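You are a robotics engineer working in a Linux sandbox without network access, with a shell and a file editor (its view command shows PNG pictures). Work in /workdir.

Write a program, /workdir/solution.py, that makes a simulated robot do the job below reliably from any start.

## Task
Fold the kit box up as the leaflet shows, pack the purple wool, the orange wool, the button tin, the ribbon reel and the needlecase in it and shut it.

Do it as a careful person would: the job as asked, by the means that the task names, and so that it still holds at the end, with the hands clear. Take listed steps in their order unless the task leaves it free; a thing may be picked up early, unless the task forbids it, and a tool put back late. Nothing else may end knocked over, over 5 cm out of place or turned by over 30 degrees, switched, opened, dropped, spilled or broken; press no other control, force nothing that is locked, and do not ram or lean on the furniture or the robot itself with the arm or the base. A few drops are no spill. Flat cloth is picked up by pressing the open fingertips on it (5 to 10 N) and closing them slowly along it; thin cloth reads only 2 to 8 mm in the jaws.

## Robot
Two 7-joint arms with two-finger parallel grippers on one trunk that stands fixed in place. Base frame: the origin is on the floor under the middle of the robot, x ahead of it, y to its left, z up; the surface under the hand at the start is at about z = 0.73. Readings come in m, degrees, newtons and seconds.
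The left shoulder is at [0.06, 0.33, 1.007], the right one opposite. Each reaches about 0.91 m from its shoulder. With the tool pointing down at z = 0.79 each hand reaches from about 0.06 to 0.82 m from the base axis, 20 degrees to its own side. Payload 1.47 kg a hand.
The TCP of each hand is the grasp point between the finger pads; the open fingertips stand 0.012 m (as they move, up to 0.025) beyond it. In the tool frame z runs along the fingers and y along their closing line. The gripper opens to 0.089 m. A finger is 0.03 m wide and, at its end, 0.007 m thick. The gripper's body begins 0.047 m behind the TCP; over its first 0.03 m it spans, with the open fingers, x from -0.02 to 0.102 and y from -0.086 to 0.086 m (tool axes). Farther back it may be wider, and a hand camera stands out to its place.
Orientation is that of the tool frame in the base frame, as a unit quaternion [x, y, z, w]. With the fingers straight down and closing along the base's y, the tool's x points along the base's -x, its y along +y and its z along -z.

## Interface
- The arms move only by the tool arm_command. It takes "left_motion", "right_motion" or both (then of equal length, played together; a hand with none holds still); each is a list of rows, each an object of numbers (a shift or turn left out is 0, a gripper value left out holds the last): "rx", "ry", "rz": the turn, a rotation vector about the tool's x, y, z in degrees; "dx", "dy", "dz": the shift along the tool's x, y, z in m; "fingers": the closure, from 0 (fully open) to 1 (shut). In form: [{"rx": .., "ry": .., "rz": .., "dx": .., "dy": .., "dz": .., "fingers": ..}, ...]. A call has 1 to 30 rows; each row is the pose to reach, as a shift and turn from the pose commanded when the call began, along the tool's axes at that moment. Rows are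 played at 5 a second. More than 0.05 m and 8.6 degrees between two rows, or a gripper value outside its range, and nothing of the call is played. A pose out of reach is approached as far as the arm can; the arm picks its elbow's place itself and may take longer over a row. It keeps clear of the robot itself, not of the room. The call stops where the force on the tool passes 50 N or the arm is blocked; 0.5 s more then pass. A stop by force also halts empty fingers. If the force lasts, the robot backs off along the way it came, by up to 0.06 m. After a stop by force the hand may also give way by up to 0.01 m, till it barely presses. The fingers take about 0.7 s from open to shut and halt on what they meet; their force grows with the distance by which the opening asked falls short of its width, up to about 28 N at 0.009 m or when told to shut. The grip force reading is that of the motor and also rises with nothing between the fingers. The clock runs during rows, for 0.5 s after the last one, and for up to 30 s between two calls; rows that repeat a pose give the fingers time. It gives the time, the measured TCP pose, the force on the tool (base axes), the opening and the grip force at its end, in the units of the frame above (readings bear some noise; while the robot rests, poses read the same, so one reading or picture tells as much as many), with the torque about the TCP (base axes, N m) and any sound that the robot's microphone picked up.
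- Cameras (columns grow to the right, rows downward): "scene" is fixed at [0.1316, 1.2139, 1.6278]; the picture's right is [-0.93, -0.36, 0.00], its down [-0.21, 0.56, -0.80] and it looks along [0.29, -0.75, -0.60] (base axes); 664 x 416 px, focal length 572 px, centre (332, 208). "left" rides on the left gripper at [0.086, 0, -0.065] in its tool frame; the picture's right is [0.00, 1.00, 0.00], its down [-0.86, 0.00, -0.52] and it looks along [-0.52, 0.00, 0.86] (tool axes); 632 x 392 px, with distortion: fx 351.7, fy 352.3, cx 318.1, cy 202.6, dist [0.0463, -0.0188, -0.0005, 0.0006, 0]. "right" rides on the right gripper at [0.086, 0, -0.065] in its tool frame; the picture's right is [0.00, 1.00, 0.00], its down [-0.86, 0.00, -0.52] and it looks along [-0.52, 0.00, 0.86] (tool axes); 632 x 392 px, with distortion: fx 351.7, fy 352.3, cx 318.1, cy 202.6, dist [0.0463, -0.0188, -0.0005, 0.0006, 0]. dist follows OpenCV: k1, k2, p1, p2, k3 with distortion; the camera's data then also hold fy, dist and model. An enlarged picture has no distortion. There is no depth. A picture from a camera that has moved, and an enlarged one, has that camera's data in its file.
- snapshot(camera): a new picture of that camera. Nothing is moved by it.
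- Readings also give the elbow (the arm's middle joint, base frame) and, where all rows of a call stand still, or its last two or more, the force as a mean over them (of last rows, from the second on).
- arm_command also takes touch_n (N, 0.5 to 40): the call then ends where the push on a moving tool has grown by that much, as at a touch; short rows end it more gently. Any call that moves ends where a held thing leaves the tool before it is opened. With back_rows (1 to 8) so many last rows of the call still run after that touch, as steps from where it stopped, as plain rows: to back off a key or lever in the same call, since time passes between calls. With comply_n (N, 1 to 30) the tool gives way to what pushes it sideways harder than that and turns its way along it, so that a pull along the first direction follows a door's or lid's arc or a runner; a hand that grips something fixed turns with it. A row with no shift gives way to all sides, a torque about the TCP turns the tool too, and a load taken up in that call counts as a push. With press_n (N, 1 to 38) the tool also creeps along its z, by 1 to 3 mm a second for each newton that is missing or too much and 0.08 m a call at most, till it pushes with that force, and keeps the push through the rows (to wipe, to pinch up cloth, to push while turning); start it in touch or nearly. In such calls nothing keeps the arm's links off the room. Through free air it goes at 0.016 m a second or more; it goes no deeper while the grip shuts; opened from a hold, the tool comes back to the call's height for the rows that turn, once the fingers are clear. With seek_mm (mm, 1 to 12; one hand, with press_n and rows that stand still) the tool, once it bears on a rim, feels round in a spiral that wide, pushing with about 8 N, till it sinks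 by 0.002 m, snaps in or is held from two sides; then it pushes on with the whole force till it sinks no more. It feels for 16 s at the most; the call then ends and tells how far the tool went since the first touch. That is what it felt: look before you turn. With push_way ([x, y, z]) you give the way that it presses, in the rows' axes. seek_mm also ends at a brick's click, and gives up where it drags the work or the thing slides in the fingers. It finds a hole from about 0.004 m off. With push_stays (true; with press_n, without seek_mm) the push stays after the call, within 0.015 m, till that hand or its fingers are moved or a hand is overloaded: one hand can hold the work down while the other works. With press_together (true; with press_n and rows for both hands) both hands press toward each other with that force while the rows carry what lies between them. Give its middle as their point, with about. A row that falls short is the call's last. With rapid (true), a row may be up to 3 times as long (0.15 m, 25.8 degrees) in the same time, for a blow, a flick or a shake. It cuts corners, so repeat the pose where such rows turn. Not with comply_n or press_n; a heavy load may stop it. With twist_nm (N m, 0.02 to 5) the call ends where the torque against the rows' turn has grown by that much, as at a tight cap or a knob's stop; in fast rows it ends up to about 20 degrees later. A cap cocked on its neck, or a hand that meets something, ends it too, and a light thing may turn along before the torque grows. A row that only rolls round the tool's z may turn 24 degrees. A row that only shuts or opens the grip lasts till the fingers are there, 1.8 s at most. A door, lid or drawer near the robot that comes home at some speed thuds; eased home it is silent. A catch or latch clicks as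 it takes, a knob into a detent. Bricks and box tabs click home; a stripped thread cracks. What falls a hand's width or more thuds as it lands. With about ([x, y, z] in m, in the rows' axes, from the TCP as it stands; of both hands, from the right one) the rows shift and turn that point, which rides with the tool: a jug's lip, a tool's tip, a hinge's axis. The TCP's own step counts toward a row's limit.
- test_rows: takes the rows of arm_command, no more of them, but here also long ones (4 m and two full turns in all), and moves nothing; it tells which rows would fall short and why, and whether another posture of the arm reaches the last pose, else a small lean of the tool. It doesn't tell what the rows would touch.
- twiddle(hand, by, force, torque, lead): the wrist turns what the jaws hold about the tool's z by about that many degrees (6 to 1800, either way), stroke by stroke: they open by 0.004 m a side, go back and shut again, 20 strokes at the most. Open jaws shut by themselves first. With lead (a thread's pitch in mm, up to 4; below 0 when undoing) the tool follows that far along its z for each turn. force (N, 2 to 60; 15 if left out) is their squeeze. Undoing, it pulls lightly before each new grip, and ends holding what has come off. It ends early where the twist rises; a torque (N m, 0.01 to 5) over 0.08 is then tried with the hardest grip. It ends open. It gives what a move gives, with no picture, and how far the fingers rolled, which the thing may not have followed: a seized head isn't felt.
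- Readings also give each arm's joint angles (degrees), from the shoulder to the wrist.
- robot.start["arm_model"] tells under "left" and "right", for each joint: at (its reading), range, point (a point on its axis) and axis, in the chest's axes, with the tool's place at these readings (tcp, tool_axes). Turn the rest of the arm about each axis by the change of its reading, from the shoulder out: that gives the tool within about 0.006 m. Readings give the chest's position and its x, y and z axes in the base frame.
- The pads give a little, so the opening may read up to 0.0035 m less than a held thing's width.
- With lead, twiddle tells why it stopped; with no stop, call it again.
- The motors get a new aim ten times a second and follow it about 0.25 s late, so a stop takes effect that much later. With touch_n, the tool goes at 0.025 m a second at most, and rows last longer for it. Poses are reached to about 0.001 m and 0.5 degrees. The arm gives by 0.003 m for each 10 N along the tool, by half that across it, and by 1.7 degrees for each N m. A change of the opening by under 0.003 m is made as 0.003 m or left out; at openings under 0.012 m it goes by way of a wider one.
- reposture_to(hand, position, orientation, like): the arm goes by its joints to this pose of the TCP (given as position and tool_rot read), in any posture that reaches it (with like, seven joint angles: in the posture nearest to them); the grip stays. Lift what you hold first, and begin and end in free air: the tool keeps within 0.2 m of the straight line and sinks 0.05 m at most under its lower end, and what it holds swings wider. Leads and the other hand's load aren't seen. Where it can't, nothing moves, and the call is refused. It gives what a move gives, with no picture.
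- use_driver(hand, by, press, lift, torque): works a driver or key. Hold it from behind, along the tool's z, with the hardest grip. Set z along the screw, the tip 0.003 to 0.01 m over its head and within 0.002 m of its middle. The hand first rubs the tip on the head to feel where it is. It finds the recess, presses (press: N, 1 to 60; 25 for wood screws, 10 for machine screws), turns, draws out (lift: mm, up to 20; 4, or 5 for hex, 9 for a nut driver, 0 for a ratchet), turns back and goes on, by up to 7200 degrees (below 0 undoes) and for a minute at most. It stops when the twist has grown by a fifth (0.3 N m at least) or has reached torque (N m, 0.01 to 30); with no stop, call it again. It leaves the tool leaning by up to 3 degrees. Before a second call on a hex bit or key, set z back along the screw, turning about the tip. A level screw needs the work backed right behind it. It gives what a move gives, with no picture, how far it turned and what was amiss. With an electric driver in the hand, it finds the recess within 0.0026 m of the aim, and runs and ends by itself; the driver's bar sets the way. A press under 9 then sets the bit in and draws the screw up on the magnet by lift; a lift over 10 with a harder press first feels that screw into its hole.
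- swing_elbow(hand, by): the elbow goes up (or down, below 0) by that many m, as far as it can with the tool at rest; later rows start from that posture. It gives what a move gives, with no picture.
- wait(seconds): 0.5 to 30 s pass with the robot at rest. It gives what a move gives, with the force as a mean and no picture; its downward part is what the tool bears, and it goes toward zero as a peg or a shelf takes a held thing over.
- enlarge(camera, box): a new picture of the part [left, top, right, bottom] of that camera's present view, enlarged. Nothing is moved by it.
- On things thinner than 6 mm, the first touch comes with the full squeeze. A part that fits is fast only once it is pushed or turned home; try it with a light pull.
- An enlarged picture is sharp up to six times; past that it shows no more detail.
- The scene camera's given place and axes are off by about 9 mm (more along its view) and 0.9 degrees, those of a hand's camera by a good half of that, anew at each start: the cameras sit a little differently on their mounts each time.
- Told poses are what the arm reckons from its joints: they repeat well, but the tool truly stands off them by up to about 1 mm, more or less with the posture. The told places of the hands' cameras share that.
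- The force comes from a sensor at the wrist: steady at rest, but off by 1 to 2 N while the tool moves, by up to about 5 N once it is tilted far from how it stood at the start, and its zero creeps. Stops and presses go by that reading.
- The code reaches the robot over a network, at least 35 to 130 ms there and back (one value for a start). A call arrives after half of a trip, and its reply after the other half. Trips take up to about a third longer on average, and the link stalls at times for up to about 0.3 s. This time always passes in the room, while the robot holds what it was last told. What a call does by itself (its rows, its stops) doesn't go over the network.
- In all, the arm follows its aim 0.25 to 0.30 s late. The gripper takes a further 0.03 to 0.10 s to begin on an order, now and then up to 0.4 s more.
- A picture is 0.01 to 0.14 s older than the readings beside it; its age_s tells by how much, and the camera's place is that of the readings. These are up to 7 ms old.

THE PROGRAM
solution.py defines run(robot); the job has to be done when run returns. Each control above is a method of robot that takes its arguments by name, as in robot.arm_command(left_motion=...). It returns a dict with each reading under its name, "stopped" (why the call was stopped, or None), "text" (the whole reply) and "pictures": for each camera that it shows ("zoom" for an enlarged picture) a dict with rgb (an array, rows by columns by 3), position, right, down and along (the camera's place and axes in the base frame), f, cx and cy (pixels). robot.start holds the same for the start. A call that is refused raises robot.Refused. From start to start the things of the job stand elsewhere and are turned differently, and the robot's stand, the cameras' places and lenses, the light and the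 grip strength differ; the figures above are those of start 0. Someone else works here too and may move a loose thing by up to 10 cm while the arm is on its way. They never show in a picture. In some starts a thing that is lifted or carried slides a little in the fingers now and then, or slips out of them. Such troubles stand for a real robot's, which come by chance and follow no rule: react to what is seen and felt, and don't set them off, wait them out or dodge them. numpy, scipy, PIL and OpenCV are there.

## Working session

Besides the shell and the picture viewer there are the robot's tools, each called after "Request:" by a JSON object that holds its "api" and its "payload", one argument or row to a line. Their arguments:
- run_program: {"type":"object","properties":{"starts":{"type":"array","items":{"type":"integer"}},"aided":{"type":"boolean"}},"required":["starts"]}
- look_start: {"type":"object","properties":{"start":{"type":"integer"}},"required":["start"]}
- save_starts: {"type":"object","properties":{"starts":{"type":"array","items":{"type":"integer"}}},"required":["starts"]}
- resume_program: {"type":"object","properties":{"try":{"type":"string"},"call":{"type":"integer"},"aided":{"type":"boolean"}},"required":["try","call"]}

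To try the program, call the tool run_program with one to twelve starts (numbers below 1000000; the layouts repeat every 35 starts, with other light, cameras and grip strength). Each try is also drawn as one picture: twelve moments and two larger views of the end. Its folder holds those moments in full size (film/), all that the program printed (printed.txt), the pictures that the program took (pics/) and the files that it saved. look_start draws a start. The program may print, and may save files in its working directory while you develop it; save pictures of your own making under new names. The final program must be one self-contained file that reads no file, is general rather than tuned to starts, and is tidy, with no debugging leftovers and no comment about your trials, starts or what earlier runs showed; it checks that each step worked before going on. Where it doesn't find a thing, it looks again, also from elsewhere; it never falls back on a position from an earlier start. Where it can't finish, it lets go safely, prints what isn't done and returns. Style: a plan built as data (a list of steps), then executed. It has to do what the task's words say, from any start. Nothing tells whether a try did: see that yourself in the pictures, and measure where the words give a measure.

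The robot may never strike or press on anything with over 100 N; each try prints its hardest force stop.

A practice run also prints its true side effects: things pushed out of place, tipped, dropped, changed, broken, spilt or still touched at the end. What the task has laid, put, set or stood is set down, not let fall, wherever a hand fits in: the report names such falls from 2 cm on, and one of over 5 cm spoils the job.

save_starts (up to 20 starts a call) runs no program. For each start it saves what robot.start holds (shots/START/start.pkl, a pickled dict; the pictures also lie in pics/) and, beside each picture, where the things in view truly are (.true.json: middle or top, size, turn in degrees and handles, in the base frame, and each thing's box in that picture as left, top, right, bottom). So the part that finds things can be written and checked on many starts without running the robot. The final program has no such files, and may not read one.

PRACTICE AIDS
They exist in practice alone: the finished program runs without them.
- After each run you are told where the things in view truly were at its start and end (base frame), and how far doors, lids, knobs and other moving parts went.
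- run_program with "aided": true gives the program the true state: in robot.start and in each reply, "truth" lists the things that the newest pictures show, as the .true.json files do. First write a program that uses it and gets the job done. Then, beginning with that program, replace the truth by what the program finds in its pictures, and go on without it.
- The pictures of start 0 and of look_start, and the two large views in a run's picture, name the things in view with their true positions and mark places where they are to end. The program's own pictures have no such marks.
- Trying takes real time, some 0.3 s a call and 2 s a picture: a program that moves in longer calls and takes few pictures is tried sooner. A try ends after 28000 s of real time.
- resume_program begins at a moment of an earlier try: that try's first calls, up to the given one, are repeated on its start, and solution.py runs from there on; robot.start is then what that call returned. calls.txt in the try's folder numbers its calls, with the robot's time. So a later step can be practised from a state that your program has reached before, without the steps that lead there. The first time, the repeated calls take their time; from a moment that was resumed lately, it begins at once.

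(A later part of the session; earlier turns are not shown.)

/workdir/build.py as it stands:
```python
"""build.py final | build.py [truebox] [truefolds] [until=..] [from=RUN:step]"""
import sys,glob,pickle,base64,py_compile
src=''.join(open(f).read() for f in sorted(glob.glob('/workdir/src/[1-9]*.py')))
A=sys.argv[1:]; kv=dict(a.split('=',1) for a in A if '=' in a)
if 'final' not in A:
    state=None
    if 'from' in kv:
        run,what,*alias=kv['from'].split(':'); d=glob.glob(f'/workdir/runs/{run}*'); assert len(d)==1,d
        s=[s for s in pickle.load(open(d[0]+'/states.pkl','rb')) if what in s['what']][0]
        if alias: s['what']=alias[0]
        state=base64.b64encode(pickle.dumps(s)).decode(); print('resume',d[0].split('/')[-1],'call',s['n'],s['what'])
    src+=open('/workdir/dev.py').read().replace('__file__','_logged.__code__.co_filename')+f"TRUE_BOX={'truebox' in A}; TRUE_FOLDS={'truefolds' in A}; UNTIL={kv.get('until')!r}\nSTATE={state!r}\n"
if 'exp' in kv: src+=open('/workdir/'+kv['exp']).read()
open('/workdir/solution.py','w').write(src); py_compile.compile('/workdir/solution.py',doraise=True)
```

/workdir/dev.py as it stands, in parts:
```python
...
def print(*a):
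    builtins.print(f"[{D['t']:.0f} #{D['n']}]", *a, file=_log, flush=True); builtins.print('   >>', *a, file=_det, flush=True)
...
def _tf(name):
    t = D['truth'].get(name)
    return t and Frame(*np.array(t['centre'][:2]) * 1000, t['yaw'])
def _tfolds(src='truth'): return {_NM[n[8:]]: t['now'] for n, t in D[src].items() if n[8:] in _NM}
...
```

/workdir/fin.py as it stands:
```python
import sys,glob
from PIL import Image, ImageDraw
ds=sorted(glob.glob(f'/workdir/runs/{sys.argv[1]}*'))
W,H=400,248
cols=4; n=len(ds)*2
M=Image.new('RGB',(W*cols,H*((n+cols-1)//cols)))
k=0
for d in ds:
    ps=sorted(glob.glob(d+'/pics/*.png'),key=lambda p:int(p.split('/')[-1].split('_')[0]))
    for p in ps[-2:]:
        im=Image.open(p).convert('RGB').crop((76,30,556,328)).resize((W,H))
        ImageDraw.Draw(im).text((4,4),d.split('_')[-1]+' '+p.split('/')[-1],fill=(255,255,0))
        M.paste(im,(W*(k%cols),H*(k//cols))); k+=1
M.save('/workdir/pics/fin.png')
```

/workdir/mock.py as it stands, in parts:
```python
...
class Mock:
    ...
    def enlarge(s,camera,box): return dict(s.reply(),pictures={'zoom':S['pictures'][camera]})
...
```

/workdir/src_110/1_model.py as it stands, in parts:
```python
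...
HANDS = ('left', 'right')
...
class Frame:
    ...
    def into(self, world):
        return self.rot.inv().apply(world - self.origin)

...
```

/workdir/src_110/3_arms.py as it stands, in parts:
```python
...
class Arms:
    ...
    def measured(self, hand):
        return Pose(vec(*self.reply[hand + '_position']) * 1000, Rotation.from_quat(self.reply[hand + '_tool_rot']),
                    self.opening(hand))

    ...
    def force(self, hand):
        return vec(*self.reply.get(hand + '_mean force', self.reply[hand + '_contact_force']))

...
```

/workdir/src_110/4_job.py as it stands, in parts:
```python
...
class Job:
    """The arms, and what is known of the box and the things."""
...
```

View /workdir/pics/fin.png

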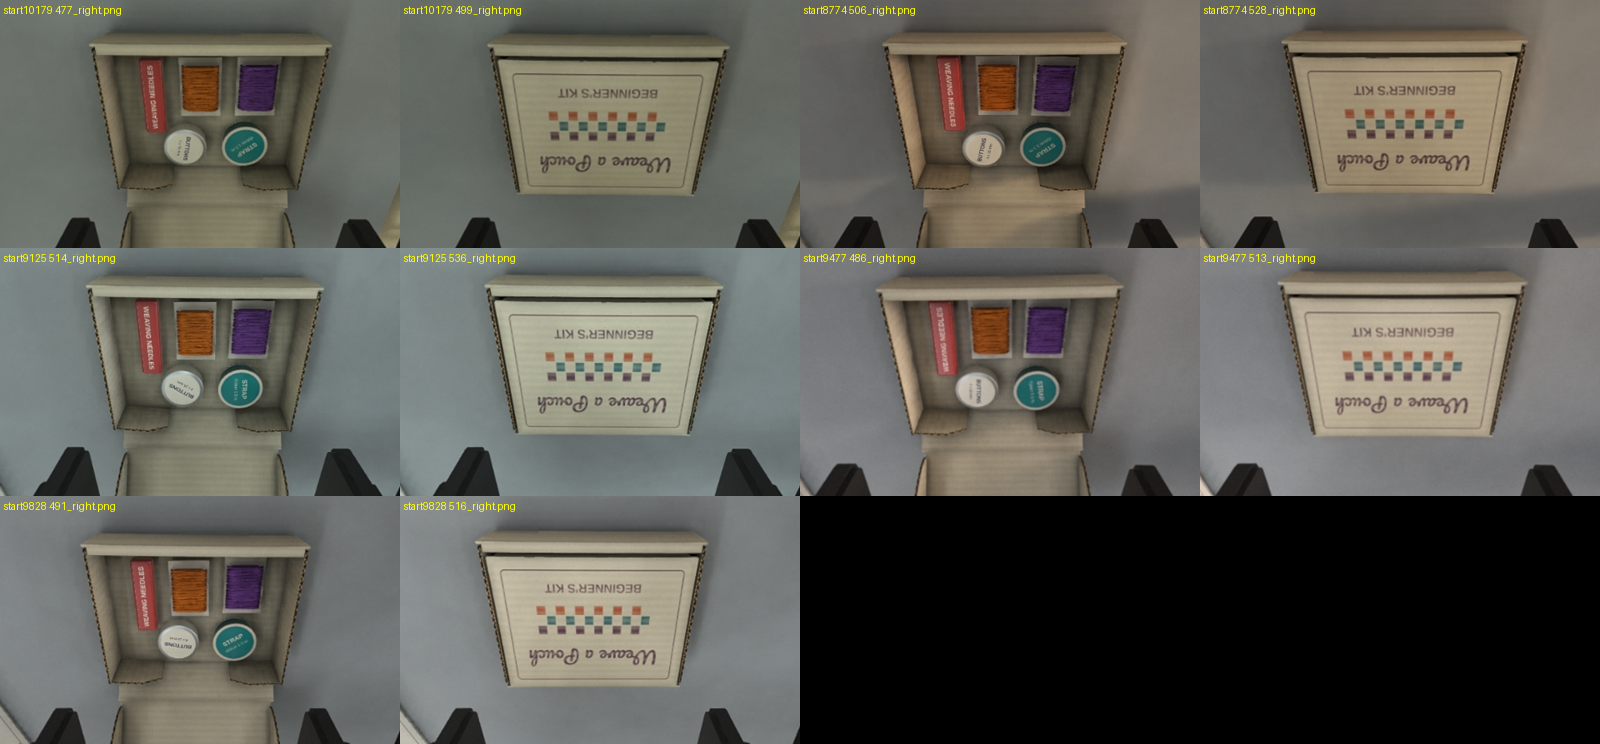

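Request:
{"api": "run_program", "payload": {
  "starts": [10530,10882,11233,11584,11916,12267,12618]
}}

```text
start 10530: the program ran to its end; ended at 896 s after 473 calls; force stops 0; side effects: none; picture: runs/111_start10530/film.png
truly, at the start (base frame, m): kit box middle [0.628, 0.341, 0.731], turned 18.0 degrees; purple wool middle [0.495, 0.123, 0.739], turned 26.0 degrees; kit box inside top [0.628, 0.342, 0.733], turned 18.0 degrees; orange wool middle [0.67, 0.028, 0.739], turned 109.0 degrees; button tin middle [0.538, -0.004, 0.739], turned 9.0 degrees; ribbon reel middle [0.785, 0.03, 0.738], turned -176.0 degrees; needlecase middle [0.702, -0.064, 0.738], turned 65.0 degrees; kit box left side middle [0.513, 0.304, 0.731], turned to 0.0 degrees (shut 90.0, open 0.0); kit box left back ear middle [0.482, 0.4, 0.731], turned to 0.0 degrees (shut 90.0, open 0.0); kit box left front ear middle [0.544, 0.206, 0.731], turned to -0.0 degrees (shut 90.0, open 0.0); kit box left lid wing middle [0.462, 0.498, 0.731], turned to 0.0 degrees (shut 90.0, open 0.0); kit box back wall middle [0.597, 0.437, 0.731], turned to -0.0 degrees (shut 90.0, open 0.0); kit box front wall middle [0.659, 0.244, 0.731], turned to -0.0 degrees (shut 90.0, open 0.0); kit box lid middle [0.568, 0.529, 0.731], turned to 0.0 degrees (shut 90.0, open 0.0); kit box wall top middle [0.668, 0.218, 0.731], turned to -0.0 degrees (shut 90.0, open 0.0); kit box inner wall middle [0.676, 0.192, 0.731], turned to -0.0 degrees (shut 90.0, open 0.0)
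truly, at the end (base frame, m): kit box middle [0.477, 0.163, 0.731], turned -3.0 degrees; kit box inside top [0.477, 0.164, 0.733], turned -3.0 degrees; orange wool middle [0.483, 0.135, 0.742], turned 86.0 degrees; button tin middle [0.502, 0.2, 0.742], turned -119.0 degrees; ribbon reel middle [0.436, 0.202, 0.741], turned 64.0 degrees; kit box left back ear middle [0.412, 0.24, 0.756], turned to 89.4 degrees (shut 90.0, open 0.0); kit box back wall middle [0.481, 0.24, 0.756], turned to 87.4 degrees (shut 90.0, open 0.0); kit box left lid wing middle [0.385, 0.172, 0.762], turned to 89.7 degrees (shut 90.0, open 0.0); kit box lid middle [0.477, 0.17, 0.781], turned to 92.3 degrees (shut 90.0, open 0.0); kit box left side middle [0.381, 0.168, 0.756], turned to 90.4 degrees (shut 90.0, open 0.0); kit box right back ear middle [0.55, 0.232, 0.756], turned to 89.4 degrees (shut 90.0, open 0.0); kit box wall top middle [0.472, 0.089, 0.781], turned to 89.0 degrees (shut 90.0, open 0.0); kit box front wall middle [0.472, 0.086, 0.756], turned to 89.4 degrees (shut 90.0, open 0.0); kit box left front ear middle [0.405, 0.093, 0.756], turned to 89.6 degrees (shut 90.0, open 0.0); kit box inner wall middle [0.473, 0.093, 0.757], turned to 90.1 degrees (shut 90.0, open 0.0); kit box lid flap middle [0.473, 0.097, 0.761], turned to 87.3 degrees (shut 90.0, open 0.0)
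truly, parts that move: kit box left side turns from 90 (shut) to 0 (open) degrees: 0 at the start, -0.1 to 160.4 on the way, 90.4 at the end; kit box left back ear turns from 90 (shut) to 0 (open) degrees: 0 at the start, -76.7 to 152.3 on the way, 89.4 at the end; kit box left front ear turns from 90 (shut) to 0 (open) degrees: -0 at the start, -76.7 to 150.8 on the way, 89.6 at the end; kit box left lid wing turns from 90 (shut) to 0 (open) degrees: 0 at the start, 0 to 172 on the way, 89.7 at the end; kit box back wall turns from 90 (shut) to 0 (open) degrees: -0 at the start, -0.1 to 90.5 on the way, 87.4 at the end; kit box front wall turns from 90 (shut) to 0 (open) degrees: -0 at the start, -0 to 90.7 on the way, 89.4 at the end; kit box lid turns from 90 (shut) to 0 (open) degrees: 0 at the start, -4.8 to 92.3 on the way, 92.3 at the end; kit box wall top turns from 90 (shut) to 0 (open) degrees: -0 at the start, -0 to 98.7 on the way, 89 at the end
The box is folded, packed and shut.

start 10882: the program ran to its end; ended at 786 s after 435 calls; force stops 0; side effects: none; picture: runs/111_start10882/film.png
truly, at the start (base frame, m): kit box middle [0.505, 0.195, 0.731], turned 65.0 degrees; purple wool middle [0.507, -0.111, 0.739], turned 56.0 degrees; kit box inside top [0.503, 0.196, 0.733], turned 65.0 degrees; orange wool middle [0.688, -0.152, 0.739], turned -70.0 degrees; button tin middle [0.805, -0.117, 0.739], turned 71.0 degrees; ribbon reel middle [0.737, 0.036, 0.738], turned 70.0 degrees; needlecase middle [0.49, -0.205, 0.738], turned -34.0 degrees; kit box left side middle [0.454, 0.085, 0.731], turned to 0.0 degrees (shut 90.0, open 0.0); kit box left back ear middle [0.363, 0.127, 0.731], turned to 0.0 degrees (shut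 90.0, open 0.0); kit box back wall middle [0.413, 0.238, 0.731], turned to -0.0 degrees (shut 90.0, open 0.0); kit box left front ear middle [0.548, 0.043, 0.731], turned to -0.0 degrees (shut 90.0, open 0.0); kit box front wall middle [0.597, 0.153, 0.731], turned to -0.0 degrees (shut 90.0, open 0.0); kit box left lid wing middle [0.277, 0.178, 0.731], turned to 0.0 degrees (shut 90.0, open 0.0); kit box lid middle [0.326, 0.278, 0.731], turned to -0.0 degrees (shut 90.0, open 0.0); kit box wall top middle [0.622, 0.141, 0.731], turned to -0.0 degrees (shut 90.0, open 0.0); kit box right side middle [0.556, 0.305, 0.731], turned to 0.0 degrees (shut 90.0, open 0.0)
truly, at the end (base frame, m): kit box middle [0.465, 0.155, 0.731], turned -1.0 degrees; purple wool middle [0.42, 0.131, 0.742], turned -91.0 degrees; kit box inside top [0.465, 0.156, 0.733], turned -1.0 degrees; ribbon reel middle [0.422, 0.189, 0.741], turned -47.0 degrees; kit box left back ear middle [0.398, 0.23, 0.756], turned to 89.4 degrees (shut 90.0, open 0.0); kit box back wall middle [0.467, 0.232, 0.756], turned to 87.4 degrees (shut 90.0, open 0.0); kit box right back ear middle [0.536, 0.227, 0.756], turned to 89.4 degrees (shut 90.0, open 0.0); kit box lid middle [0.466, 0.162, 0.781], turned to 92.5 degrees (shut 90.0, open 0.0); kit box left lid wing middle [0.373, 0.161, 0.762], turned to 89.3 degrees (shut 90.0, open 0.0); kit box wall top middle [0.464, 0.081, 0.781], turned to 88.7 degrees (shut 90.0, open 0.0); kit box left side middle [0.369, 0.157, 0.756], turned to 89.9 degrees (shut 90.0, open 0.0); kit box front wall middle [0.464, 0.078, 0.756], turned to 89.4 degrees (shut 90.0, open 0.0); kit box left front ear middle [0.396, 0.083, 0.756], turned to 89.6 degrees (shut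 90.0, open 0.0); kit box inner wall middle [0.464, 0.085, 0.757], turned to 90.4 degrees (shut 90.0, open 0.0); kit box lid flap middle [0.464, 0.09, 0.761], turned to 87.1 degrees (shut 90.0, open 0.0); kit box right front ear middle [0.531, 0.08, 0.756], turned to 89.6 degrees (shut 90.0, open 0.0)
truly, parts that move: kit box left side turns from 90 (shut) to 0 (open) degrees: 0 at the start, 0 to 160.8 on the way, 89.9 at the end; kit box left back ear turns from 90 (shut) to 0 (open) degrees: 0 at the start, -78.1 to 150.2 on the way, 89.4 at the end; kit box back wall turns from 90 (shut) to 0 (open) degrees: -0 at the start, -0 to 90.5 on the way, 87.4 at the end; kit box left front ear turns from 90 (shut) to 0 (open) degrees: -0 at the start, -78.1 to 152.2 on the way, 89.6 at the end; kit box front wall turns from 90 (shut) to 0 (open) degrees: -0 at the start, -0 to 90.6 on the way, 89.4 at the end; kit box left lid wing turns from 90 (shut) to 0 (open) degrees: 0 at the start, 0 to 172 on the way, 89.3 at the end; kit box lid turns from 90 (shut) to 0 (open) degrees: -0 at the start, -2.1 to 92.5 on the way, 92.5 at the end; kit box wall top turns from 90 (shut) to 0 (open) degrees: -0 at the start, -0.1 to 97.6 on the way, 88.7 at the end
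The box is folded, packed and shut.

start 11233: the program ran to its end; ended at 870 s after 474 calls; force stops 0; side effects: none; picture: runs/111_start11233/film.png
truly, at the start (base frame, m): kit box middle [0.571, 0.225, 0.731], turned 9.0 degrees; purple wool middle [0.679, -0.169, 0.739], turned 37.0 degrees; kit box inside top [0.571, 0.226, 0.733], turned 9.0 degrees; orange wool middle [0.647, -0.02, 0.739], turned -81.0 degrees; button tin middle [0.6, -0.177, 0.739], turned -7.0 degrees; ribbon reel middle [0.886, -0.066, 0.738], turned 176.0 degrees; needlecase middle [0.448, 0.019, 0.738], turned 146.0 degrees; kit box left side middle [0.451, 0.205, 0.731], turned to 0.0 degrees (shut 90.0, open 0.0); kit box left front ear middle [0.468, 0.104, 0.731], turned to -0.0 degrees (shut 90.0, open 0.0); kit box left back ear middle [0.435, 0.304, 0.731], turned to 0.0 degrees (shut 90.0, open 0.0); kit box front wall middle [0.588, 0.125, 0.731], turned to -0.0 degrees (shut 90.0, open 0.0); kit box back wall middle [0.554, 0.324, 0.731], turned to -0.0 degrees (shut 90.0, open 0.0); kit box wall top middle [0.592, 0.097, 0.731], turned to -0.0 degrees (shut 90.0, open 0.0); kit box left lid wing middle [0.429, 0.404, 0.731], turned to 0.0 degrees (shut 90.0, open 0.0); kit box inner wall middle [0.597, 0.07, 0.731], turned to -0.0 degrees (shut 90.0, open 0.0); kit box lid middle [0.538, 0.419, 0.731], turned to 0.0 degrees (shut 90.0, open 0.0)
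truly, at the end (base frame, m): kit box middle [0.482, 0.163, 0.731], turned -3.0 degrees; kit box inside top [0.483, 0.165, 0.733], turned -3.0 degrees; orange wool middle [0.489, 0.134, 0.742], turned -93.0 degrees; ribbon reel middle [0.441, 0.204, 0.741], turned 65.0 degrees; kit box left back ear middle [0.417, 0.239, 0.756], turned to 89.4 degrees (shut 90.0, open 0.0); kit box back wall middle [0.486, 0.24, 0.756], turned to 87.5 degrees (shut 90.0, open 0.0); kit box left lid wing middle [0.391, 0.171, 0.761], turned to 89.2 degrees (shut 90.0, open 0.0); kit box lid middle [0.483, 0.17, 0.779], turned to 93.3 degrees (shut 90.0, open 0.0); kit box left side middle [0.386, 0.167, 0.756], turned to 89.9 degrees (shut 90.0, open 0.0); kit box right back ear middle [0.555, 0.233, 0.756], turned to 89.4 degrees (shut 90.0, open 0.0); kit box wall top middle [0.479, 0.089, 0.781], turned to 89.6 degrees (shut 90.0, open 0.0); kit box front wall middle [0.479, 0.086, 0.756], turned to 89.4 degrees (shut 90.0, open 0.0); kit box left front ear middle [0.412, 0.093, 0.756], turned to 89.6 degrees (shut 90.0, open 0.0); kit box inner wall middle [0.479, 0.093, 0.756], turned to 89.6 degrees (shut 90.0, open 0.0); kit box lid flap middle [0.479, 0.098, 0.758], turned to 86.3 degrees (shut 90.0, open 0.0); kit box right front ear middle [0.546, 0.086, 0.756], turned to 89.6 degrees (shut 90.0, open 0.0)
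truly, parts that move: kit box left side turns from 90 (shut) to 0 (open) degrees: 0 at the start, 0 to 161.1 on the way, 89.9 at the end; kit box left front ear turns from 90 (shut) to 0 (open) degrees: -0 at the start, -78.9 to 154.3 on the way, 89.6 at the end; kit box left back ear turns from 90 (shut) to 0 (open) degrees: 0 at the start, -78.9 to 154.7 on the way, 89.4 at the end; kit box front wall turns from 90 (shut) to 0 (open) degrees: -0 at the start, -0 to 90.6 on the way, 89.4 at the end; kit box back wall turns from 90 (shut) to 0 (open) degrees: -0 at the start, -0.1 to 90.5 on the way, 87.5 at the end; kit box wall top turns from 90 (shut) to 0 (open) degrees: -0 at the start, -0 to 98.6 on the way, 89.6 at the end; kit box left lid wing turns from 90 (shut) to 0 (open) degrees: 0 at the start, 0 to 172 on the way, 89.2 at the end; kit box inner wall turns from 90 (shut) to 0 (open) degrees: -0 at the start, -0 to 109.2 on the way, 89.6 at the end
raise the right side: stopped in row 8 (left hand): the arm was blocked (hand on the other arm); the commanded pose is now the measured one
The box is folded, packed and shut.

start 11584: the program ran to its end; ended at 822 s after 450 calls; force stops 0; side effects: none; picture: runs/111_start11584/film.png
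truly, at the start (base frame, m): kit box middle [0.585, 0.143, 0.731], turned 19.0 degrees; purple wool middle [0.649, -0.204, 0.739], turned 59.0 degrees; kit box inside top [0.584, 0.145, 0.733], turned 19.0 degrees; orange wool middle [0.498, -0.12, 0.739], turned -36.0 degrees; button tin middle [0.751, -0.153, 0.739], turned -39.0 degrees; ribbon reel middle [0.593, -0.116, 0.738], turned 74.0 degrees; needlecase middle [0.815, -0.002, 0.738], turned -62.0 degrees; kit box left back ear middle [0.438, 0.199, 0.731], turned to 0.0 degrees (shut 90.0, open 0.0); kit box left side middle [0.47, 0.104, 0.731], turned to 0.0 degrees (shut 90.0, open 0.0); kit box left lid wing middle [0.415, 0.297, 0.731], turned to 0.0 degrees (shut 90.0, open 0.0); kit box back wall middle [0.552, 0.239, 0.731], turned to -0.0 degrees (shut 90.0, open 0.0); kit box left front ear middle [0.503, 0.007, 0.731], turned to -0.0 degrees (shut 90.0, open 0.0); kit box lid middle [0.521, 0.33, 0.731], turned to 0.0 degrees (shut 90.0, open 0.0); kit box front wall middle [0.617, 0.047, 0.731], turned to -0.0 degrees (shut 90.0, open 0.0); kit box wall top middle [0.626, 0.021, 0.731], turned to -0.0 degrees (shut 90.0, open 0.0); kit box lid flap middle [0.492, 0.416, 0.731], turned to 0.0 degrees (shut 90.0, open 0.0)
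truly, at the end (base frame, m): kit box middle [0.478, 0.163, 0.731], turned -4.0 degrees; kit box inside top [0.479, 0.165, 0.733], turned -4.0 degrees; orange wool middle [0.484, 0.136, 0.742], turned -94.0 degrees; ribbon reel middle [0.439, 0.204, 0.741], turned -42.0 degrees; needlecase middle [0.533, 0.14, 0.741], turned -95.0 degrees; kit box left back ear middle [0.415, 0.241, 0.756], turned to 89.4 degrees (shut 90.0, open 0.0); kit box back wall middle [0.484, 0.241, 0.756], turned to 87.5 degrees (shut 90.0, open 0.0); kit box left lid wing middle [0.387, 0.174, 0.76], turned to 89.5 degrees (shut 90.0, open 0.0); kit box lid middle [0.479, 0.17, 0.778], turned to 94.1 degrees (shut 90.0, open 0.0); kit box left side middle [0.382, 0.17, 0.756], turned to 90.2 degrees (shut 90.0, open 0.0); kit box right back ear middle [0.552, 0.232, 0.756], turned to 89.5 degrees (shut 90.0, open 0.0); kit box wall top middle [0.473, 0.09, 0.781], turned to 89.3 degrees (shut 90.0, open 0.0); kit box front wall middle [0.473, 0.087, 0.756], turned to 89.4 degrees (shut 90.0, open 0.0); kit box left front ear middle [0.406, 0.095, 0.756], turned to 89.6 degrees (shut 90.0, open 0.0); kit box inner wall middle [0.474, 0.094, 0.756], turned to 89.8 degrees (shut 90.0, open 0.0); kit box lid flap middle [0.474, 0.098, 0.756], turned to 85.6 degrees (shut 90.0, open 0.0)
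truly, parts that move: kit box left back ear turns from 90 (shut) to 0 (open) degrees: 0 at the start, -77.8 to 151.8 on the way, 89.4 at the end; kit box left side turns from 90 (shut) to 0 (open) degrees: 0 at the start, 0 to 160.8 on the way, 90.2 at the end; kit box left lid wing turns from 90 (shut) to 0 (open) degrees: 0 at the start, 0 to 172 on the way, 89.5 at the end; kit box back wall turns from 90 (shut) to 0 (open) degrees: -0 at the start, -0.2 to 90.5 on the way, 87.5 at the end; kit box left front ear turns from 90 (shut) to 0 (open) degrees: -0 at the start, -77.9 to 151.7 on the way, 89.6 at the end; kit box lid turns from 90 (shut) to 0 (open) degrees: 0 at the start, -3.3 to 94.1 on the way, 94.1 at the end; kit box front wall turns from 90 (shut) to 0 (open) degrees: -0 at the start, -0.2 to 90.6 on the way, 89.4 at the end; kit box wall top turns from 90 (shut) to 0 (open) degrees: -0 at the start, -0 to 98.3 on the way, 89.3 at the end
The box is folded, packed and shut.

start 11916: the program ran to its end; ended at 811 s after 441 calls; force stops 0; side effects: none; picture: runs/111_start11916/film.png
truly, at the start (base frame, m): kit box middle [0.57, 0.187, 0.731], turned 30.0 degrees; purple wool middle [0.53, -0.093, 0.739], turned 173.0 degrees; kit box inside top [0.569, 0.189, 0.733], turned 30.0 degrees; orange wool middle [0.803, -0.264, 0.739], turned 130.0 degrees; button tin middle [0.715, -0.093, 0.739], turned -111.0 degrees; ribbon reel middle [0.611, -0.195, 0.738], turned -128.0 degrees; needlecase middle [0.869, -0.177, 0.738], turned 90.0 degrees; kit box left side middle [0.465, 0.127, 0.731], turned to 0.0 degrees (shut 90.0, open 0.0); kit box left back ear middle [0.415, 0.214, 0.731], turned to 0.0 degrees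 (shut 90.0, open 0.0); kit box back wall middle [0.52, 0.275, 0.731], turned to -0.0 degrees (shut 90.0, open 0.0); kit box left lid wing middle [0.374, 0.306, 0.731], turned to 0.0 degrees (shut 90.0, open 0.0); kit box left front ear middle [0.516, 0.038, 0.731], turned to -0.0 degrees (shut 90.0, open 0.0); kit box lid middle [0.472, 0.358, 0.731], turned to 0.0 degrees (shut 90.0, open 0.0); kit box front wall middle [0.621, 0.1, 0.731], turned to -0.0 degrees (shut 90.0, open 0.0); kit box wall top middle [0.635, 0.075, 0.731], turned to -0.0 degrees (shut 90.0, open 0.0); kit box right side middle [0.675, 0.248, 0.731], turned to 0.0 degrees (shut 90.0, open 0.0)
truly, at the end (base frame, m): kit box middle [0.481, 0.169, 0.731], turned -3.0 degrees; purple wool middle [0.432, 0.145, 0.742], turned 87.0 degrees; kit box inside top [0.481, 0.171, 0.733], turned -3.0 degrees; kit box left back ear middle [0.417, 0.246, 0.756], turned to 89.5 degrees (shut 90.0, open 0.0); kit box back wall middle [0.486, 0.247, 0.756], turned to 87.5 degrees (shut 90.0, open 0.0); kit box left lid wing middle [0.389, 0.179, 0.76], turned to 89.5 degrees (shut 90.0, open 0.0); kit box lid middle [0.482, 0.176, 0.779], turned to 94.0 degrees (shut 90.0, open 0.0); kit box left side middle [0.385, 0.175, 0.756], turned to 90.3 degrees (shut 90.0, open 0.0); kit box right back ear middle [0.554, 0.239, 0.756], turned to 89.5 degrees (shut 90.0, open 0.0); kit box wall top middle [0.477, 0.096, 0.781], turned to 89.0 degrees (shut 90.0, open 0.0); kit box front wall middle [0.477, 0.092, 0.756], turned to 89.4 degrees (shut 90.0, open 0.0); kit box left front ear middle [0.41, 0.1, 0.756], turned to 89.6 degrees (shut 90.0, open 0.0); kit box inner wall middle [0.477, 0.1, 0.757], turned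 to 90.2 degrees (shut 90.0, open 0.0); kit box lid flap middle [0.477, 0.104, 0.757], turned to 85.7 degrees (shut 90.0, open 0.0); kit box right lid wing middle [0.573, 0.168, 0.76], turned to 89.3 degrees (shut 90.0, open 0.0); kit box right front ear middle [0.544, 0.092, 0.756], turned to 89.6 degrees (shut 90.0, open 0.0)
truly, parts that move: kit box left side turns from 90 (shut) to 0 (open) degrees: 0 at the start, 0 to 160.6 on the way, 90.3 at the end; kit box left back ear turns from 90 (shut) to 0 (open) degrees: 0 at the start, -77.3 to 151.2 on the way, 89.5 at the end; kit box back wall turns from 90 (shut) to 0 (open) degrees: -0 at the start, -0 to 90.5 on the way, 87.5 at the end; kit box left lid wing turns from 90 (shut) to 0 (open) degrees: 0 at the start, 0 to 172 on the way, 89.5 at the end; kit box left front ear turns from 90 (shut) to 0 (open) degrees: -0 at the start, -77.3 to 152.3 on the way, 89.6 at the end; kit box lid turns from 90 (shut) to 0 (open) degrees: 0 at the start, -2.8 to 94 on the way, 94 at the end; kit box front wall turns from 90 (shut) to 0 (open) degrees: -0 at the start, -0 to 90.6 on the way, 89.4 at the end; kit box wall top turns from 90 (shut) to 0 (open) degrees: -0 at the start, -0 to 98.8 on the way, 89 at the end
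The box is folded, packed and shut.

start 12267: the program ran to its end; ended at 996 s after 546 calls; force stops 0; side effects: none; picture: runs/111_start12267/film.png
truly, at the start (base frame, m): kit box middle [0.545, 0.271, 0.731], turned 17.0 degrees; purple wool middle [0.483, -0.046, 0.739], turned 23.0 degrees; kit box inside top [0.545, 0.273, 0.733], turned 17.0 degrees; orange wool middle [0.708, 0.019, 0.739], turned -132.0 degrees; button tin middle [0.61, -0.047, 0.739], turned 79.0 degrees; ribbon reel middle [0.489, 0.045, 0.738], turned 106.0 degrees; needlecase middle [0.806, -0.049, 0.738], turned -110.0 degrees; kit box left side middle [0.43, 0.236, 0.731], turned to 0.0 degrees (shut 90.0, open 0.0); kit box left back ear middle [0.4, 0.332, 0.731], turned to 0.0 degrees (shut 90.0, open 0.0); kit box left front ear middle [0.46, 0.138, 0.731], turned to -0.0 degrees (shut 90.0, open 0.0); kit box inner wall middle [0.591, 0.121, 0.731], turned to -0.0 degrees (shut 90.0, open 0.0); kit box left lid wing middle [0.381, 0.43, 0.731], turned to 0.0 degrees (shut 90.0, open 0.0); kit box back wall middle [0.516, 0.368, 0.731], turned to -0.0 degrees (shut 90.0, open 0.0); kit box wall top middle [0.583, 0.148, 0.731], turned to -0.0 degrees (shut 90.0, open 0.0); kit box front wall middle [0.575, 0.174, 0.731], turned to -0.0 degrees (shut 90.0, open 0.0); kit box lid middle [0.488, 0.46, 0.731], turned to 0.0 degrees (shut 90.0, open 0.0)
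truly, at the end (base frame, m): kit box middle [0.473, 0.167, 0.731], turned -4.0 degrees; purple wool middle [0.424, 0.143, 0.742], turned -93.0 degrees; kit box inside top [0.473, 0.169, 0.733], turned -4.0 degrees; orange wool middle [0.479, 0.141, 0.742], turned 87.0 degrees; button tin middle [0.501, 0.205, 0.742], turned -45.0 degrees; needlecase middle [0.527, 0.144, 0.741], turned 87.0 degrees; kit box left back ear middle [0.409, 0.245, 0.756], turned to 89.4 degrees (shut 90.0, open 0.0); kit box back wall middle [0.478, 0.244, 0.756], turned to 87.4 degrees (shut 90.0, open 0.0); kit box left lid wing middle [0.382, 0.177, 0.762], turned to 89.3 degrees (shut 90.0, open 0.0); kit box lid middle [0.474, 0.174, 0.78], turned to 92.7 degrees (shut 90.0, open 0.0); kit box left side middle [0.377, 0.173, 0.756], turned to 90.1 degrees (shut 90.0, open 0.0); kit box right back ear middle [0.547, 0.236, 0.756], turned to 89.4 degrees (shut 90.0, open 0.0); kit box wall top middle [0.468, 0.094, 0.781], turned to 90.1 degrees (shut 90.0, open 0.0); kit box front wall middle [0.468, 0.09, 0.756], turned to 89.4 degrees (shut 90.0, open 0.0); kit box left front ear middle [0.401, 0.098, 0.756], turned to 89.6 degrees (shut 90.0, open 0.0); kit box inner wall middle [0.469, 0.097, 0.756], turned to 89.1 degrees (shut 90.0, open 0.0)
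truly, parts that move: kit box left side turns from 90 (shut) to 0 (open) degrees: 0 at the start, 0 to 161 on the way, 90.1 at the end; kit box left back ear turns from 90 (shut) to 0 (open) degrees: 0 at the start, -78.8 to 152.4 on the way, 89.4 at the end; kit box left front ear turns from 90 (shut) to 0 (open) degrees: -0 at the start, -78.9 to 152.3 on the way, 89.6 at the end; kit box inner wall turns from 90 (shut) to 0 (open) degrees: -0 at the start, -0 to 108.8 on the way, 89.1 at the end; kit box left lid wing turns from 90 (shut) to 0 (open) degrees: 0 at the start, 0 to 172 on the way, 89.3 at the end; kit box back wall turns from 90 (shut) to 0 (open) degrees: -0 at the start, -0 to 90.5 on the way, 87.4 at the end; kit box wall top turns from 90 (shut) to 0 (open) degrees: -0 at the start, -0 to 98.2 on the way, 90.1 at the end; kit box front wall turns from 90 (shut) to 0 (open) degrees: -0 at the start, -0 to 90.6 on the way, 89.4 at the end
raise the right side: stopped in row 6 (left hand): the arm was blocked (hand on the other arm); the commanded pose is now the measured one
fold the left wing: the crease stands at 0 degrees
The box is folded, packed and shut.

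start 12618: the program ran to its end; ended at 883 s after 465 calls; force stops 0; side effects: none; picture: runs/111_start12618/film.png
truly, at the start (base frame, m): kit box middle [0.557, 0.284, 0.731], turned 57.0 degrees; purple wool middle [0.479, 0.051, 0.739], turned -44.0 degrees; kit box inside top [0.556, 0.285, 0.733], turned 57.0 degrees; orange wool middle [0.566, 0.005, 0.739], turned 13.0 degrees; button tin middle [0.661, -0.07, 0.739], turned 158.0 degrees; ribbon reel middle [0.751, -0.004, 0.738], turned 85.0 degrees; needlecase middle [0.605, -0.153, 0.738], turned -25.0 degrees; kit box back wall middle [0.472, 0.339, 0.731], turned to -0.0 degrees (shut 90.0, open 0.0); kit box right side middle [0.623, 0.386, 0.731], turned to 0.0 degrees (shut 90.0, open 0.0); kit box right back ear middle [0.539, 0.44, 0.731], turned to 0.0 degrees (shut 90.0, open 0.0); kit box front wall middle [0.642, 0.229, 0.731], turned to -0.0 degrees (shut 90.0, open 0.0); kit box right front ear middle [0.709, 0.33, 0.731], turned to -0.0 degrees (shut 90.0, open 0.0); kit box wall top middle [0.666, 0.214, 0.731], turned to -0.0 degrees (shut 90.0, open 0.0); kit box left side middle [0.491, 0.182, 0.731], turned to 0.0 degrees (shut 90.0, open 0.0); kit box left back ear middle [0.407, 0.238, 0.731], turned to 0.0 degrees (shut 90.0, open 0.0); kit box inner wall middle [0.688, 0.199, 0.731], turned to -0.0 degrees (shut 90.0, open 0.0)
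truly, at the end (base frame, m): kit box middle [0.478, 0.167, 0.731], turned -2.0 degrees; purple wool middle [0.428, 0.141, 0.742], turned -92.0 degrees; kit box inside top [0.478, 0.169, 0.733], turned -2.0 degrees; orange wool middle [0.484, 0.138, 0.742], turned -92.0 degrees; button tin middle [0.501, 0.206, 0.742], turned 43.0 degrees; ribbon reel middle [0.435, 0.207, 0.741], turned -31.0 degrees; kit box left back ear middle [0.412, 0.243, 0.756], turned to 89.4 degrees (shut 90.0, open 0.0); kit box back wall middle [0.481, 0.245, 0.756], turned to 87.5 degrees (shut 90.0, open 0.0); kit box left lid wing middle [0.386, 0.175, 0.761], turned to 89.7 degrees (shut 90.0, open 0.0); kit box lid middle [0.478, 0.174, 0.779], turned to 93.3 degrees (shut 90.0, open 0.0); kit box left side middle [0.382, 0.171, 0.756], turned to 90.2 degrees (shut 90.0, open 0.0); kit box right back ear middle [0.55, 0.237, 0.756], turned to 89.4 degrees (shut 90.0, open 0.0); kit box wall top middle [0.475, 0.093, 0.781], turned to 89.6 degrees (shut 90.0, open 0.0); kit box front wall middle [0.475, 0.09, 0.756], turned to 89.4 degrees (shut 90.0, open 0.0); kit box left front ear middle [0.408, 0.096, 0.756], turned to 89.6 degrees (shut 90.0, open 0.0); kit box inner wall middle [0.475, 0.097, 0.756], turned to 89.5 degrees (shut 90.0, open 0.0)
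truly, parts that move: kit box back wall turns from 90 (shut) to 0 (open) degrees: -0 at the start, -0 to 90.5 on the way, 87.5 at the end; kit box right side turns from 90 (shut) to 0 (open) degrees: 0 at the start, 0 to 161.4 on the way, 89.9 at the end; kit box right back ear turns from 90 (shut) to 0 (open) degrees: 0 at the start, -78.8 to 150.4 on the way, 89.4 at the end; kit box front wall turns from 90 (shut) to 0 (open) degrees: -0 at the start, -0 to 90.6 on the way, 89.4 at the end; kit box right front ear turns from 90 (shut) to 0 (open) degrees: -0 at the start, -78.9 to 152.8 on the way, 89.6 at the end; kit box wall top turns from 90 (shut) to 0 (open) degrees: -0 at the start, -0 to 98.4 on the way, 89.6 at the end; kit box left side turns from 90 (shut) to 0 (open) degrees: 0 at the start, 0 to 160.7 on the way, 90.2 at the end; kit box left back ear turns from 90 (shut) to 0 (open) degrees: 0 at the start, -77.5 to 151.8 on the way, 89.4 at the end
make room for folding: the purple wool is not in the grip
The box is folded, packed and shut.
```

```bash
cd /workdir && python3 fin.py 111; ls runs/111_start11233 runs/111_start11233/film; sed -n 70,125p runs/111_start11233/calls.txt | tr '\n' ';'; echo; ls runs/111_start11233/pics | head -50 | tr '\n' ' '
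```

```text
runs/111_start11233:
calls.txt
film
film.png
pics
printed.txt
solution.py

runs/111_start11233/film:
00_0s.png
01_37s.png
02_74s.png
03_99s.png
04_146s.png
05_207s.png
06_290s.png
07_402s.png
08_561s.png
09_659s.png
10_774s.png
11_870s.png
70 124.6 s snapshot;71 127.4 s arm_command;72 130.8 s reposture_to;73 132.6 s arm_command;74 132.7 s snapshot;75 134.8 s reposture_to;76 135.8 s arm_command;77 135.8 s snapshot;78 138.8 s reposture_to;79 139.8 s arm_command;80 139.9 s snapshot;81 142.0 s reposture_to;82 143.1 s arm_command;83 145.5 s reposture_to;84 146.5 s arm_command;85 146.6 s snapshot;86 150.1 s reposture_to;87 151.1 s arm_command;88 151.2 s snapshot;89 153.3 s arm_command;90 153.3 s snapshot;91 155.7 s reposture_to;92 156.7 s arm_command;93 156.8 s snapshot;94 158.9 s arm_command;95 161.2 s reposture_to;96 163.1 s arm_command;97 164.9 s arm_command;98 167.3 s arm_command;99 169.1 s arm_command;100 169.2 s snapshot;101 171.7 s arm_command;102 173.1 s arm_command;103 174.7 s arm_command;104 176.5 s arm_command;105 180.2 s arm_command;106 183.4 s arm_command;107 185.4 s arm_command;108 187.4 s arm_command;109 189.1 s arm_command;110 190.9 s arm_command;111 192.3 s arm_command;112 193.7 s arm_command;113 194.9 s arm_command;114 196.3 s arm_command;115 197.9 s arm_command;116 199.8 s arm_command;117 202.2 s arm_command;118 203.2 s arm_command;119 203.3 s snapshot;120 205.7 s arm_command;121 207.0 s arm_command;122 208.6 s arm_command;123 210.4 s arm_command;124 211.8 s arm_command;125 213.2 s arm_command;
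000_left.json 000_left.png 000_right.json 000_right.png 000_scene.json 000_scene.png 007_left.json 007_left.png 010_left.json 010_left.png 013_left.json 013_left.png 016_left.json 016_left.png 020_left.json 020_left.png 026_right.json 026_right.png 030_right.json 030_right.png 045_right.json 045_right.png 049_right.json 049_right.png 064_right.json 064_right.png 069_left.json 069_left.png 089_left.json 089_left.png 094_right.json 094_right.png 097_right.json 097_right.png 101_right.json 101_right.png 107_left.json 107_left.png 110_left.json 110_left.png 112_left.json 112_left.png 116_left.json 116_left.png 124_left.json 124_left.png 146_left.json 146_left.png 169_left.json 169_left.png 
```

View /workdir/pics/fin.png

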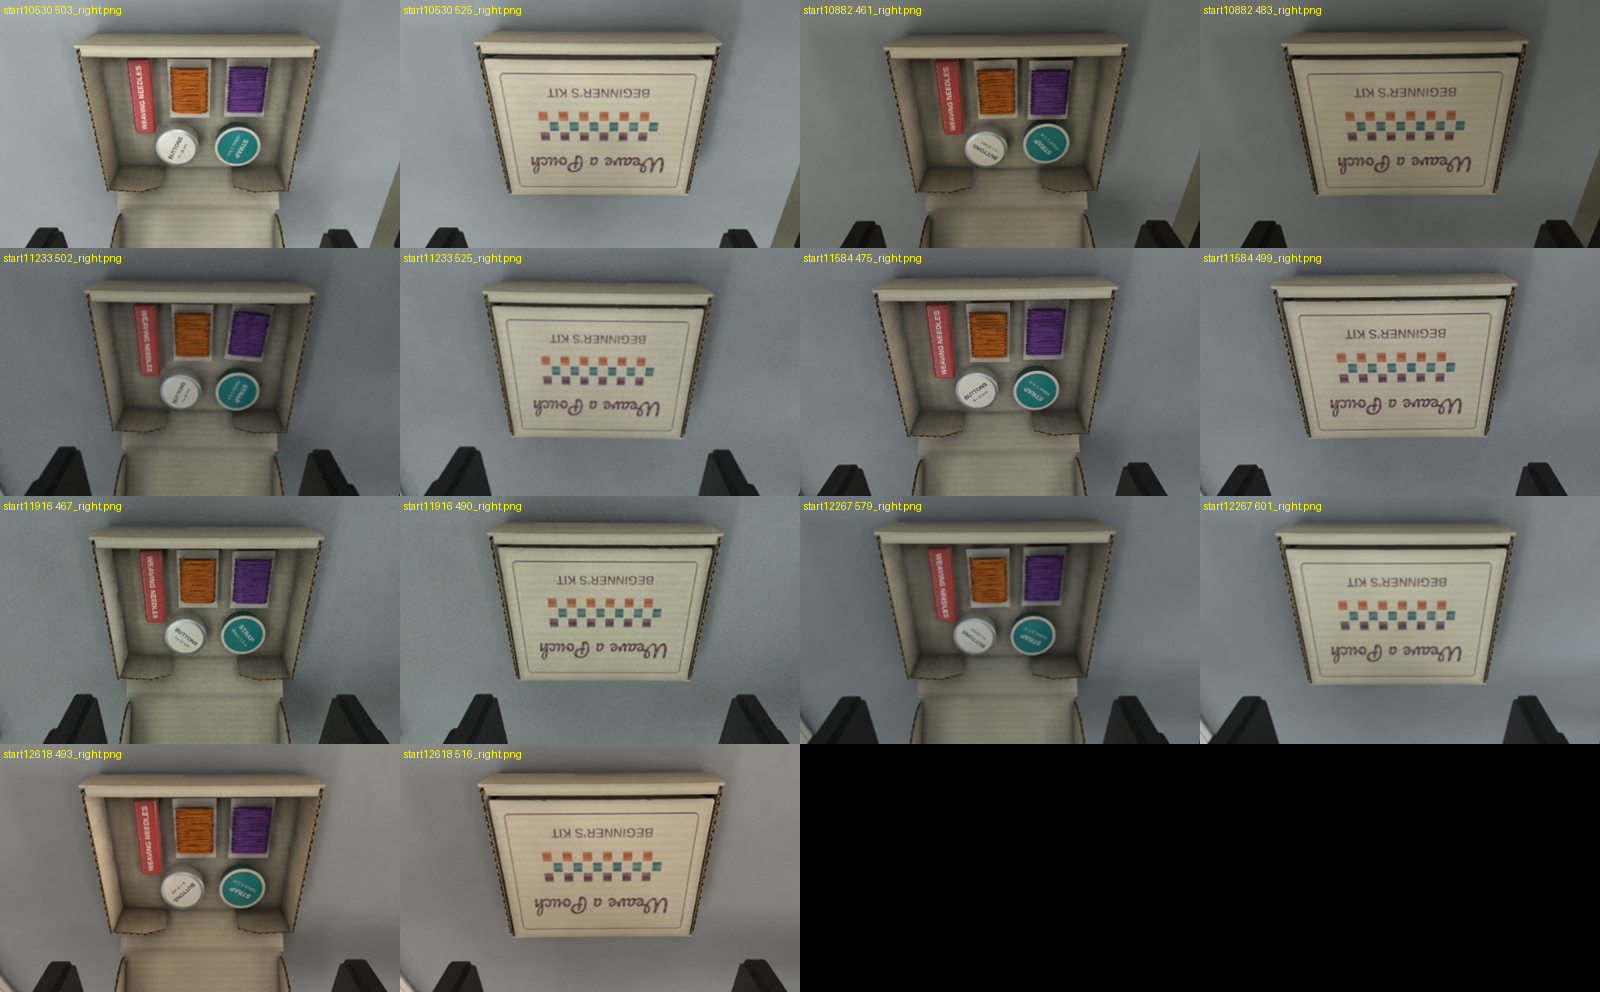

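```bash
cd /workdir && cat scr.py x2l.sh; cat x2.py | head -40; for s in 12267; do grep -n snapshot runs/111_start$s/calls.txt | sed -n 14,32p | tr '\n' ';'; done
```

```text
import sys,re
s=open('/workdir/x2.py').read(); s=s[:s.index("SCRIPT = '''")]+"SCRIPT = '''\n"+sys.stdin.read()+"'''\n"; open('/workdir/x2.py','w').write(s)
import os; os.system('cd /workdir; python3 build.py exp=x2.py')
#!/bin/bash
for d in $(ls -d /workdir/runs/* | tail -${1:-1}); do echo ${d##*/}; cut -d' ' -f3- $d/log.txt | grep -v "^end" | sed 's/  */ /g; s/\. / /g; s/\.]/]/' | cut -c1-300; done

def _run(robot):
    job = Job(robot); arms = job.arms; job.hold = BASE_BY_LEFT
    G = _tf('kit box'); m = arms.measured('right'); yaw = bearing((m.rot * tool(0).inv()).apply([1, 0, 0]))
    job.box = Frame(*G.origin[:2], yaw)
    def go(v, h, w, **k):
        arms.go('right', astride_front(job, v, h, w), **{'step': 3, 'dwell': 1, **k}); T = _tfolds(); G = _tf('kit box')
        print('%.1f %.1f %.0f: v%.1f w%.1f f%.1f t%.1f i%.1f sum%.1f' % (v, h, w, G.into(arms.measured('right').position)[1], arms.opening('right'), T['front'], T['top'], T['inner'], T['front'] + T['top'] + T['inner']), G.rot.inv().apply(arms.force('right')).round(0), arms.clicks)
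    exec(SCRIPT, {**globals(), **locals()})
SCRIPT = '''
arms.aim['right'] = m._replace(opening=40)
S = robot.start; print(S['right_joint angles'], S['right_elbow'], G.into(m.position).round(0), arms.opening('right'), arms.force('right'))
for k in range(3):
    t = arms.go('right', raised(m, -64)._replace(opening=40), step=4, touch=3)
    print(t, arms.reply['stopped'], G.into(arms.measured('right').position).round(0), G.rot.inv().apply(arms.force('right')).round(1), arms.reply['right_joint angles'])
    print(G.into(np.array(D['truth']['ribbon reel']['centre']) * 1000).round(0), {k: round(v) for k, v in _tfolds().items() if k[0] in ('ear', 'side')})
    if G.into(arms.measured('right').position)[2] < 36: break
'''
69:69 106.5 s snapshot;81:81 125.3 s snapshot;85:85 130.9 s snapshot;101:101 164.4 s snapshot;116:116 194.0 s snapshot;120:120 200.4 s snapshot;123:123 203.7 s snapshot;126:126 207.8 s snapshot;131:131 214.5 s snapshot;134:134 219.1 s snapshot;136:136 221.3 s snapshot;139:139 224.8 s snapshot;146:146 236.7 s snapshot;165:165 272.2 s snapshot;185:185 311.8 s snapshot;196:196 337.8 s snapshot;204:204 352.9 s snapshot;213:213 374.5 s snapshot;222:222 397.1 s snapshot;
```

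```bash
cd /workdir && sed -n 146,166p runs/111_start12267/calls.txt | tr '\n' ';'; cat > x3.py <<'E'

def _run(robot):
    from PIL import Image
    job = Job(robot); arms = job.arms; G = _tf('kit box'); S = robot.start
    for h in HANDS:
        m = arms.measured(h); print(h, G.into(m.position).round(1), (G.rot.inv() * m.rot).as_matrix().round(2).T.tolist(), S[h + '_joint angles'], S[h + '_elbow'], arms.force(h).round(1))
    print(S.get('stopped'), {k: round(v) for k, v in _tfolds().items() if v > 3})
    Image.fromarray(robot.enlarge(camera='scene', box=[150, 40, 420, 280])['pictures']['zoom']['rgb']).save('z.png')
E
python3 build.py exp=x3.py
```

```text
146 236.7 s snapshot;147 239.1 s arm_command;148 240.6 s arm_command;149 242.2 s arm_command;150 244.0 s arm_command;151 247.7 s arm_command;152 250.9 s arm_command;153 252.6 s arm_command;154 255.3 s arm_command;155 257.8 s arm_command;156 259.6 s arm_command;157 261.0 s arm_command;158 262.4 s arm_command;159 263.6 s arm_command;160 265.2 s arm_command;161 266.8 s arm_command;162 268.7 s arm_command;163 271.1 s arm_command;164 272.1 s arm_command;165 272.2 s snapshot;166 274.8 s arm_command;
```

Request:
{"api": "resume_program", "payload": {
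  "try": "111_start11233",
  "call": 107,
  "aided": true
}}

```text
start 11233: the program ran to its end; ended at 186 s after 1 calls; force stops 0; side effects: kit box is still touched; kit box right side is still touched; picture: runs/112_start11233/film.png
truly, at the start (base frame, m): kit box middle [0.571, 0.225, 0.731], turned 9.0 degrees; purple wool middle [0.679, -0.169, 0.739], turned 37.0 degrees; kit box inside top [0.571, 0.226, 0.733], turned 9.0 degrees; orange wool middle [0.647, -0.02, 0.739], turned -81.0 degrees; button tin middle [0.6, -0.177, 0.739], turned -7.0 degrees; ribbon reel middle [0.886, -0.066, 0.738], turned 176.0 degrees; needlecase middle [0.448, 0.019, 0.738], turned 146.0 degrees; kit box left side middle [0.451, 0.205, 0.731], turned to 0.0 degrees (shut 90.0, open 0.0); kit box left front ear middle [0.468, 0.104, 0.731], turned to -0.0 degrees (shut 90.0, open 0.0); kit box left back ear middle [0.435, 0.304, 0.731], turned to 0.0 degrees (shut 90.0, open 0.0); kit box front wall middle [0.588, 0.125, 0.731], turned to -0.0 degrees (shut 90.0, open 0.0); kit box back wall middle [0.554, 0.324, 0.731], turned to -0.0 degrees (shut 90.0, open 0.0); kit box wall top middle [0.592, 0.097, 0.731], turned to -0.0 degrees (shut 90.0, open 0.0); kit box left lid wing middle [0.429, 0.404, 0.731], turned to 0.0 degrees (shut 90.0, open 0.0); kit box inner wall middle [0.597, 0.07, 0.731], turned to -0.0 degrees (shut 90.0, open 0.0); kit box lid middle [0.538, 0.419, 0.731], turned to 0.0 degrees (shut 90.0, open 0.0)
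truly, at the end (base frame, m): kit box middle [0.492, 0.166, 0.731], turned -2.0 degrees; purple wool middle [0.679, -0.169, 0.739], turned 37.0 degrees; kit box inside top [0.492, 0.168, 0.733], turned -2.0 degrees; orange wool middle [0.689, -0.085, 0.739], turned -88.0 degrees; button tin middle [0.6, -0.177, 0.739], turned -7.0 degrees; ribbon reel middle [0.886, -0.066, 0.738], turned 176.0 degrees; needlecase middle [0.443, -0.094, 0.738], turned 135.0 degrees; kit box right side middle [0.568, 0.163, 0.746], turned to 143.9 degrees (shut 90.0, open 0.0); kit box front wall middle [0.488, 0.065, 0.732], turned to 0.1 degrees (shut 90.0, open 0.0); kit box wall top middle [0.487, 0.037, 0.732], turned to 0.0 degrees (shut 90.0, open 0.0); kit box right front ear middle [0.572, 0.063, 0.756], turned to -24.0 degrees (shut 90.0, open 0.0); kit box inner wall middle [0.486, 0.01, 0.732], turned to 0.0 degrees (shut 90.0, open 0.0); kit box right back ear middle [0.579, 0.261, 0.755], turned to -24.0 degrees (shut 90.0, open 0.0); kit box back wall middle [0.496, 0.267, 0.731], turned to 0.1 degrees (shut 90.0, open 0.0); kit box left front ear middle [0.367, 0.069, 0.732], turned to 0.1 degrees (shut 90.0, open 0.0); kit box left side middle [0.371, 0.171, 0.731], turned to 0.0 degrees (shut 90.0, open 0.0)
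truly, parts that move: kit box left side turns from 90 (shut) to 0 (open) degrees: 0 at the start, 0 to 0 on the way, 0 at the end; kit box left front ear turns from 90 (shut) to 0 (open) degrees: -0 at the start, -0.1 to 0.1 on the way, 0.1 at the end; kit box left back ear turns from 90 (shut) to 0 (open) degrees: 0 at the start, 0 to 0 on the way, 0 at the end; kit box front wall turns from 90 (shut) to 0 (open) degrees: -0 at the start, -0 to 0.1 on the way, 0.1 at the end; kit box back wall turns from 90 (shut) to 0 (open) degrees: -0 at the start, -0 to 0.1 on the way, 0.1 at the end; kit box wall top turns from 90 (shut) to 0 (open) degrees: -0 at the start, -0 to -0 on the way, 0 at the end; kit box left lid wing turns from 90 (shut) to 0 (open) degrees: 0 at the start, 0 to 0 on the way, 0 at the end; kit box inner wall turns from 90 (shut) to 0 (open) degrees: -0 at the start, -0 to -0 on the way, 0 at the end
```

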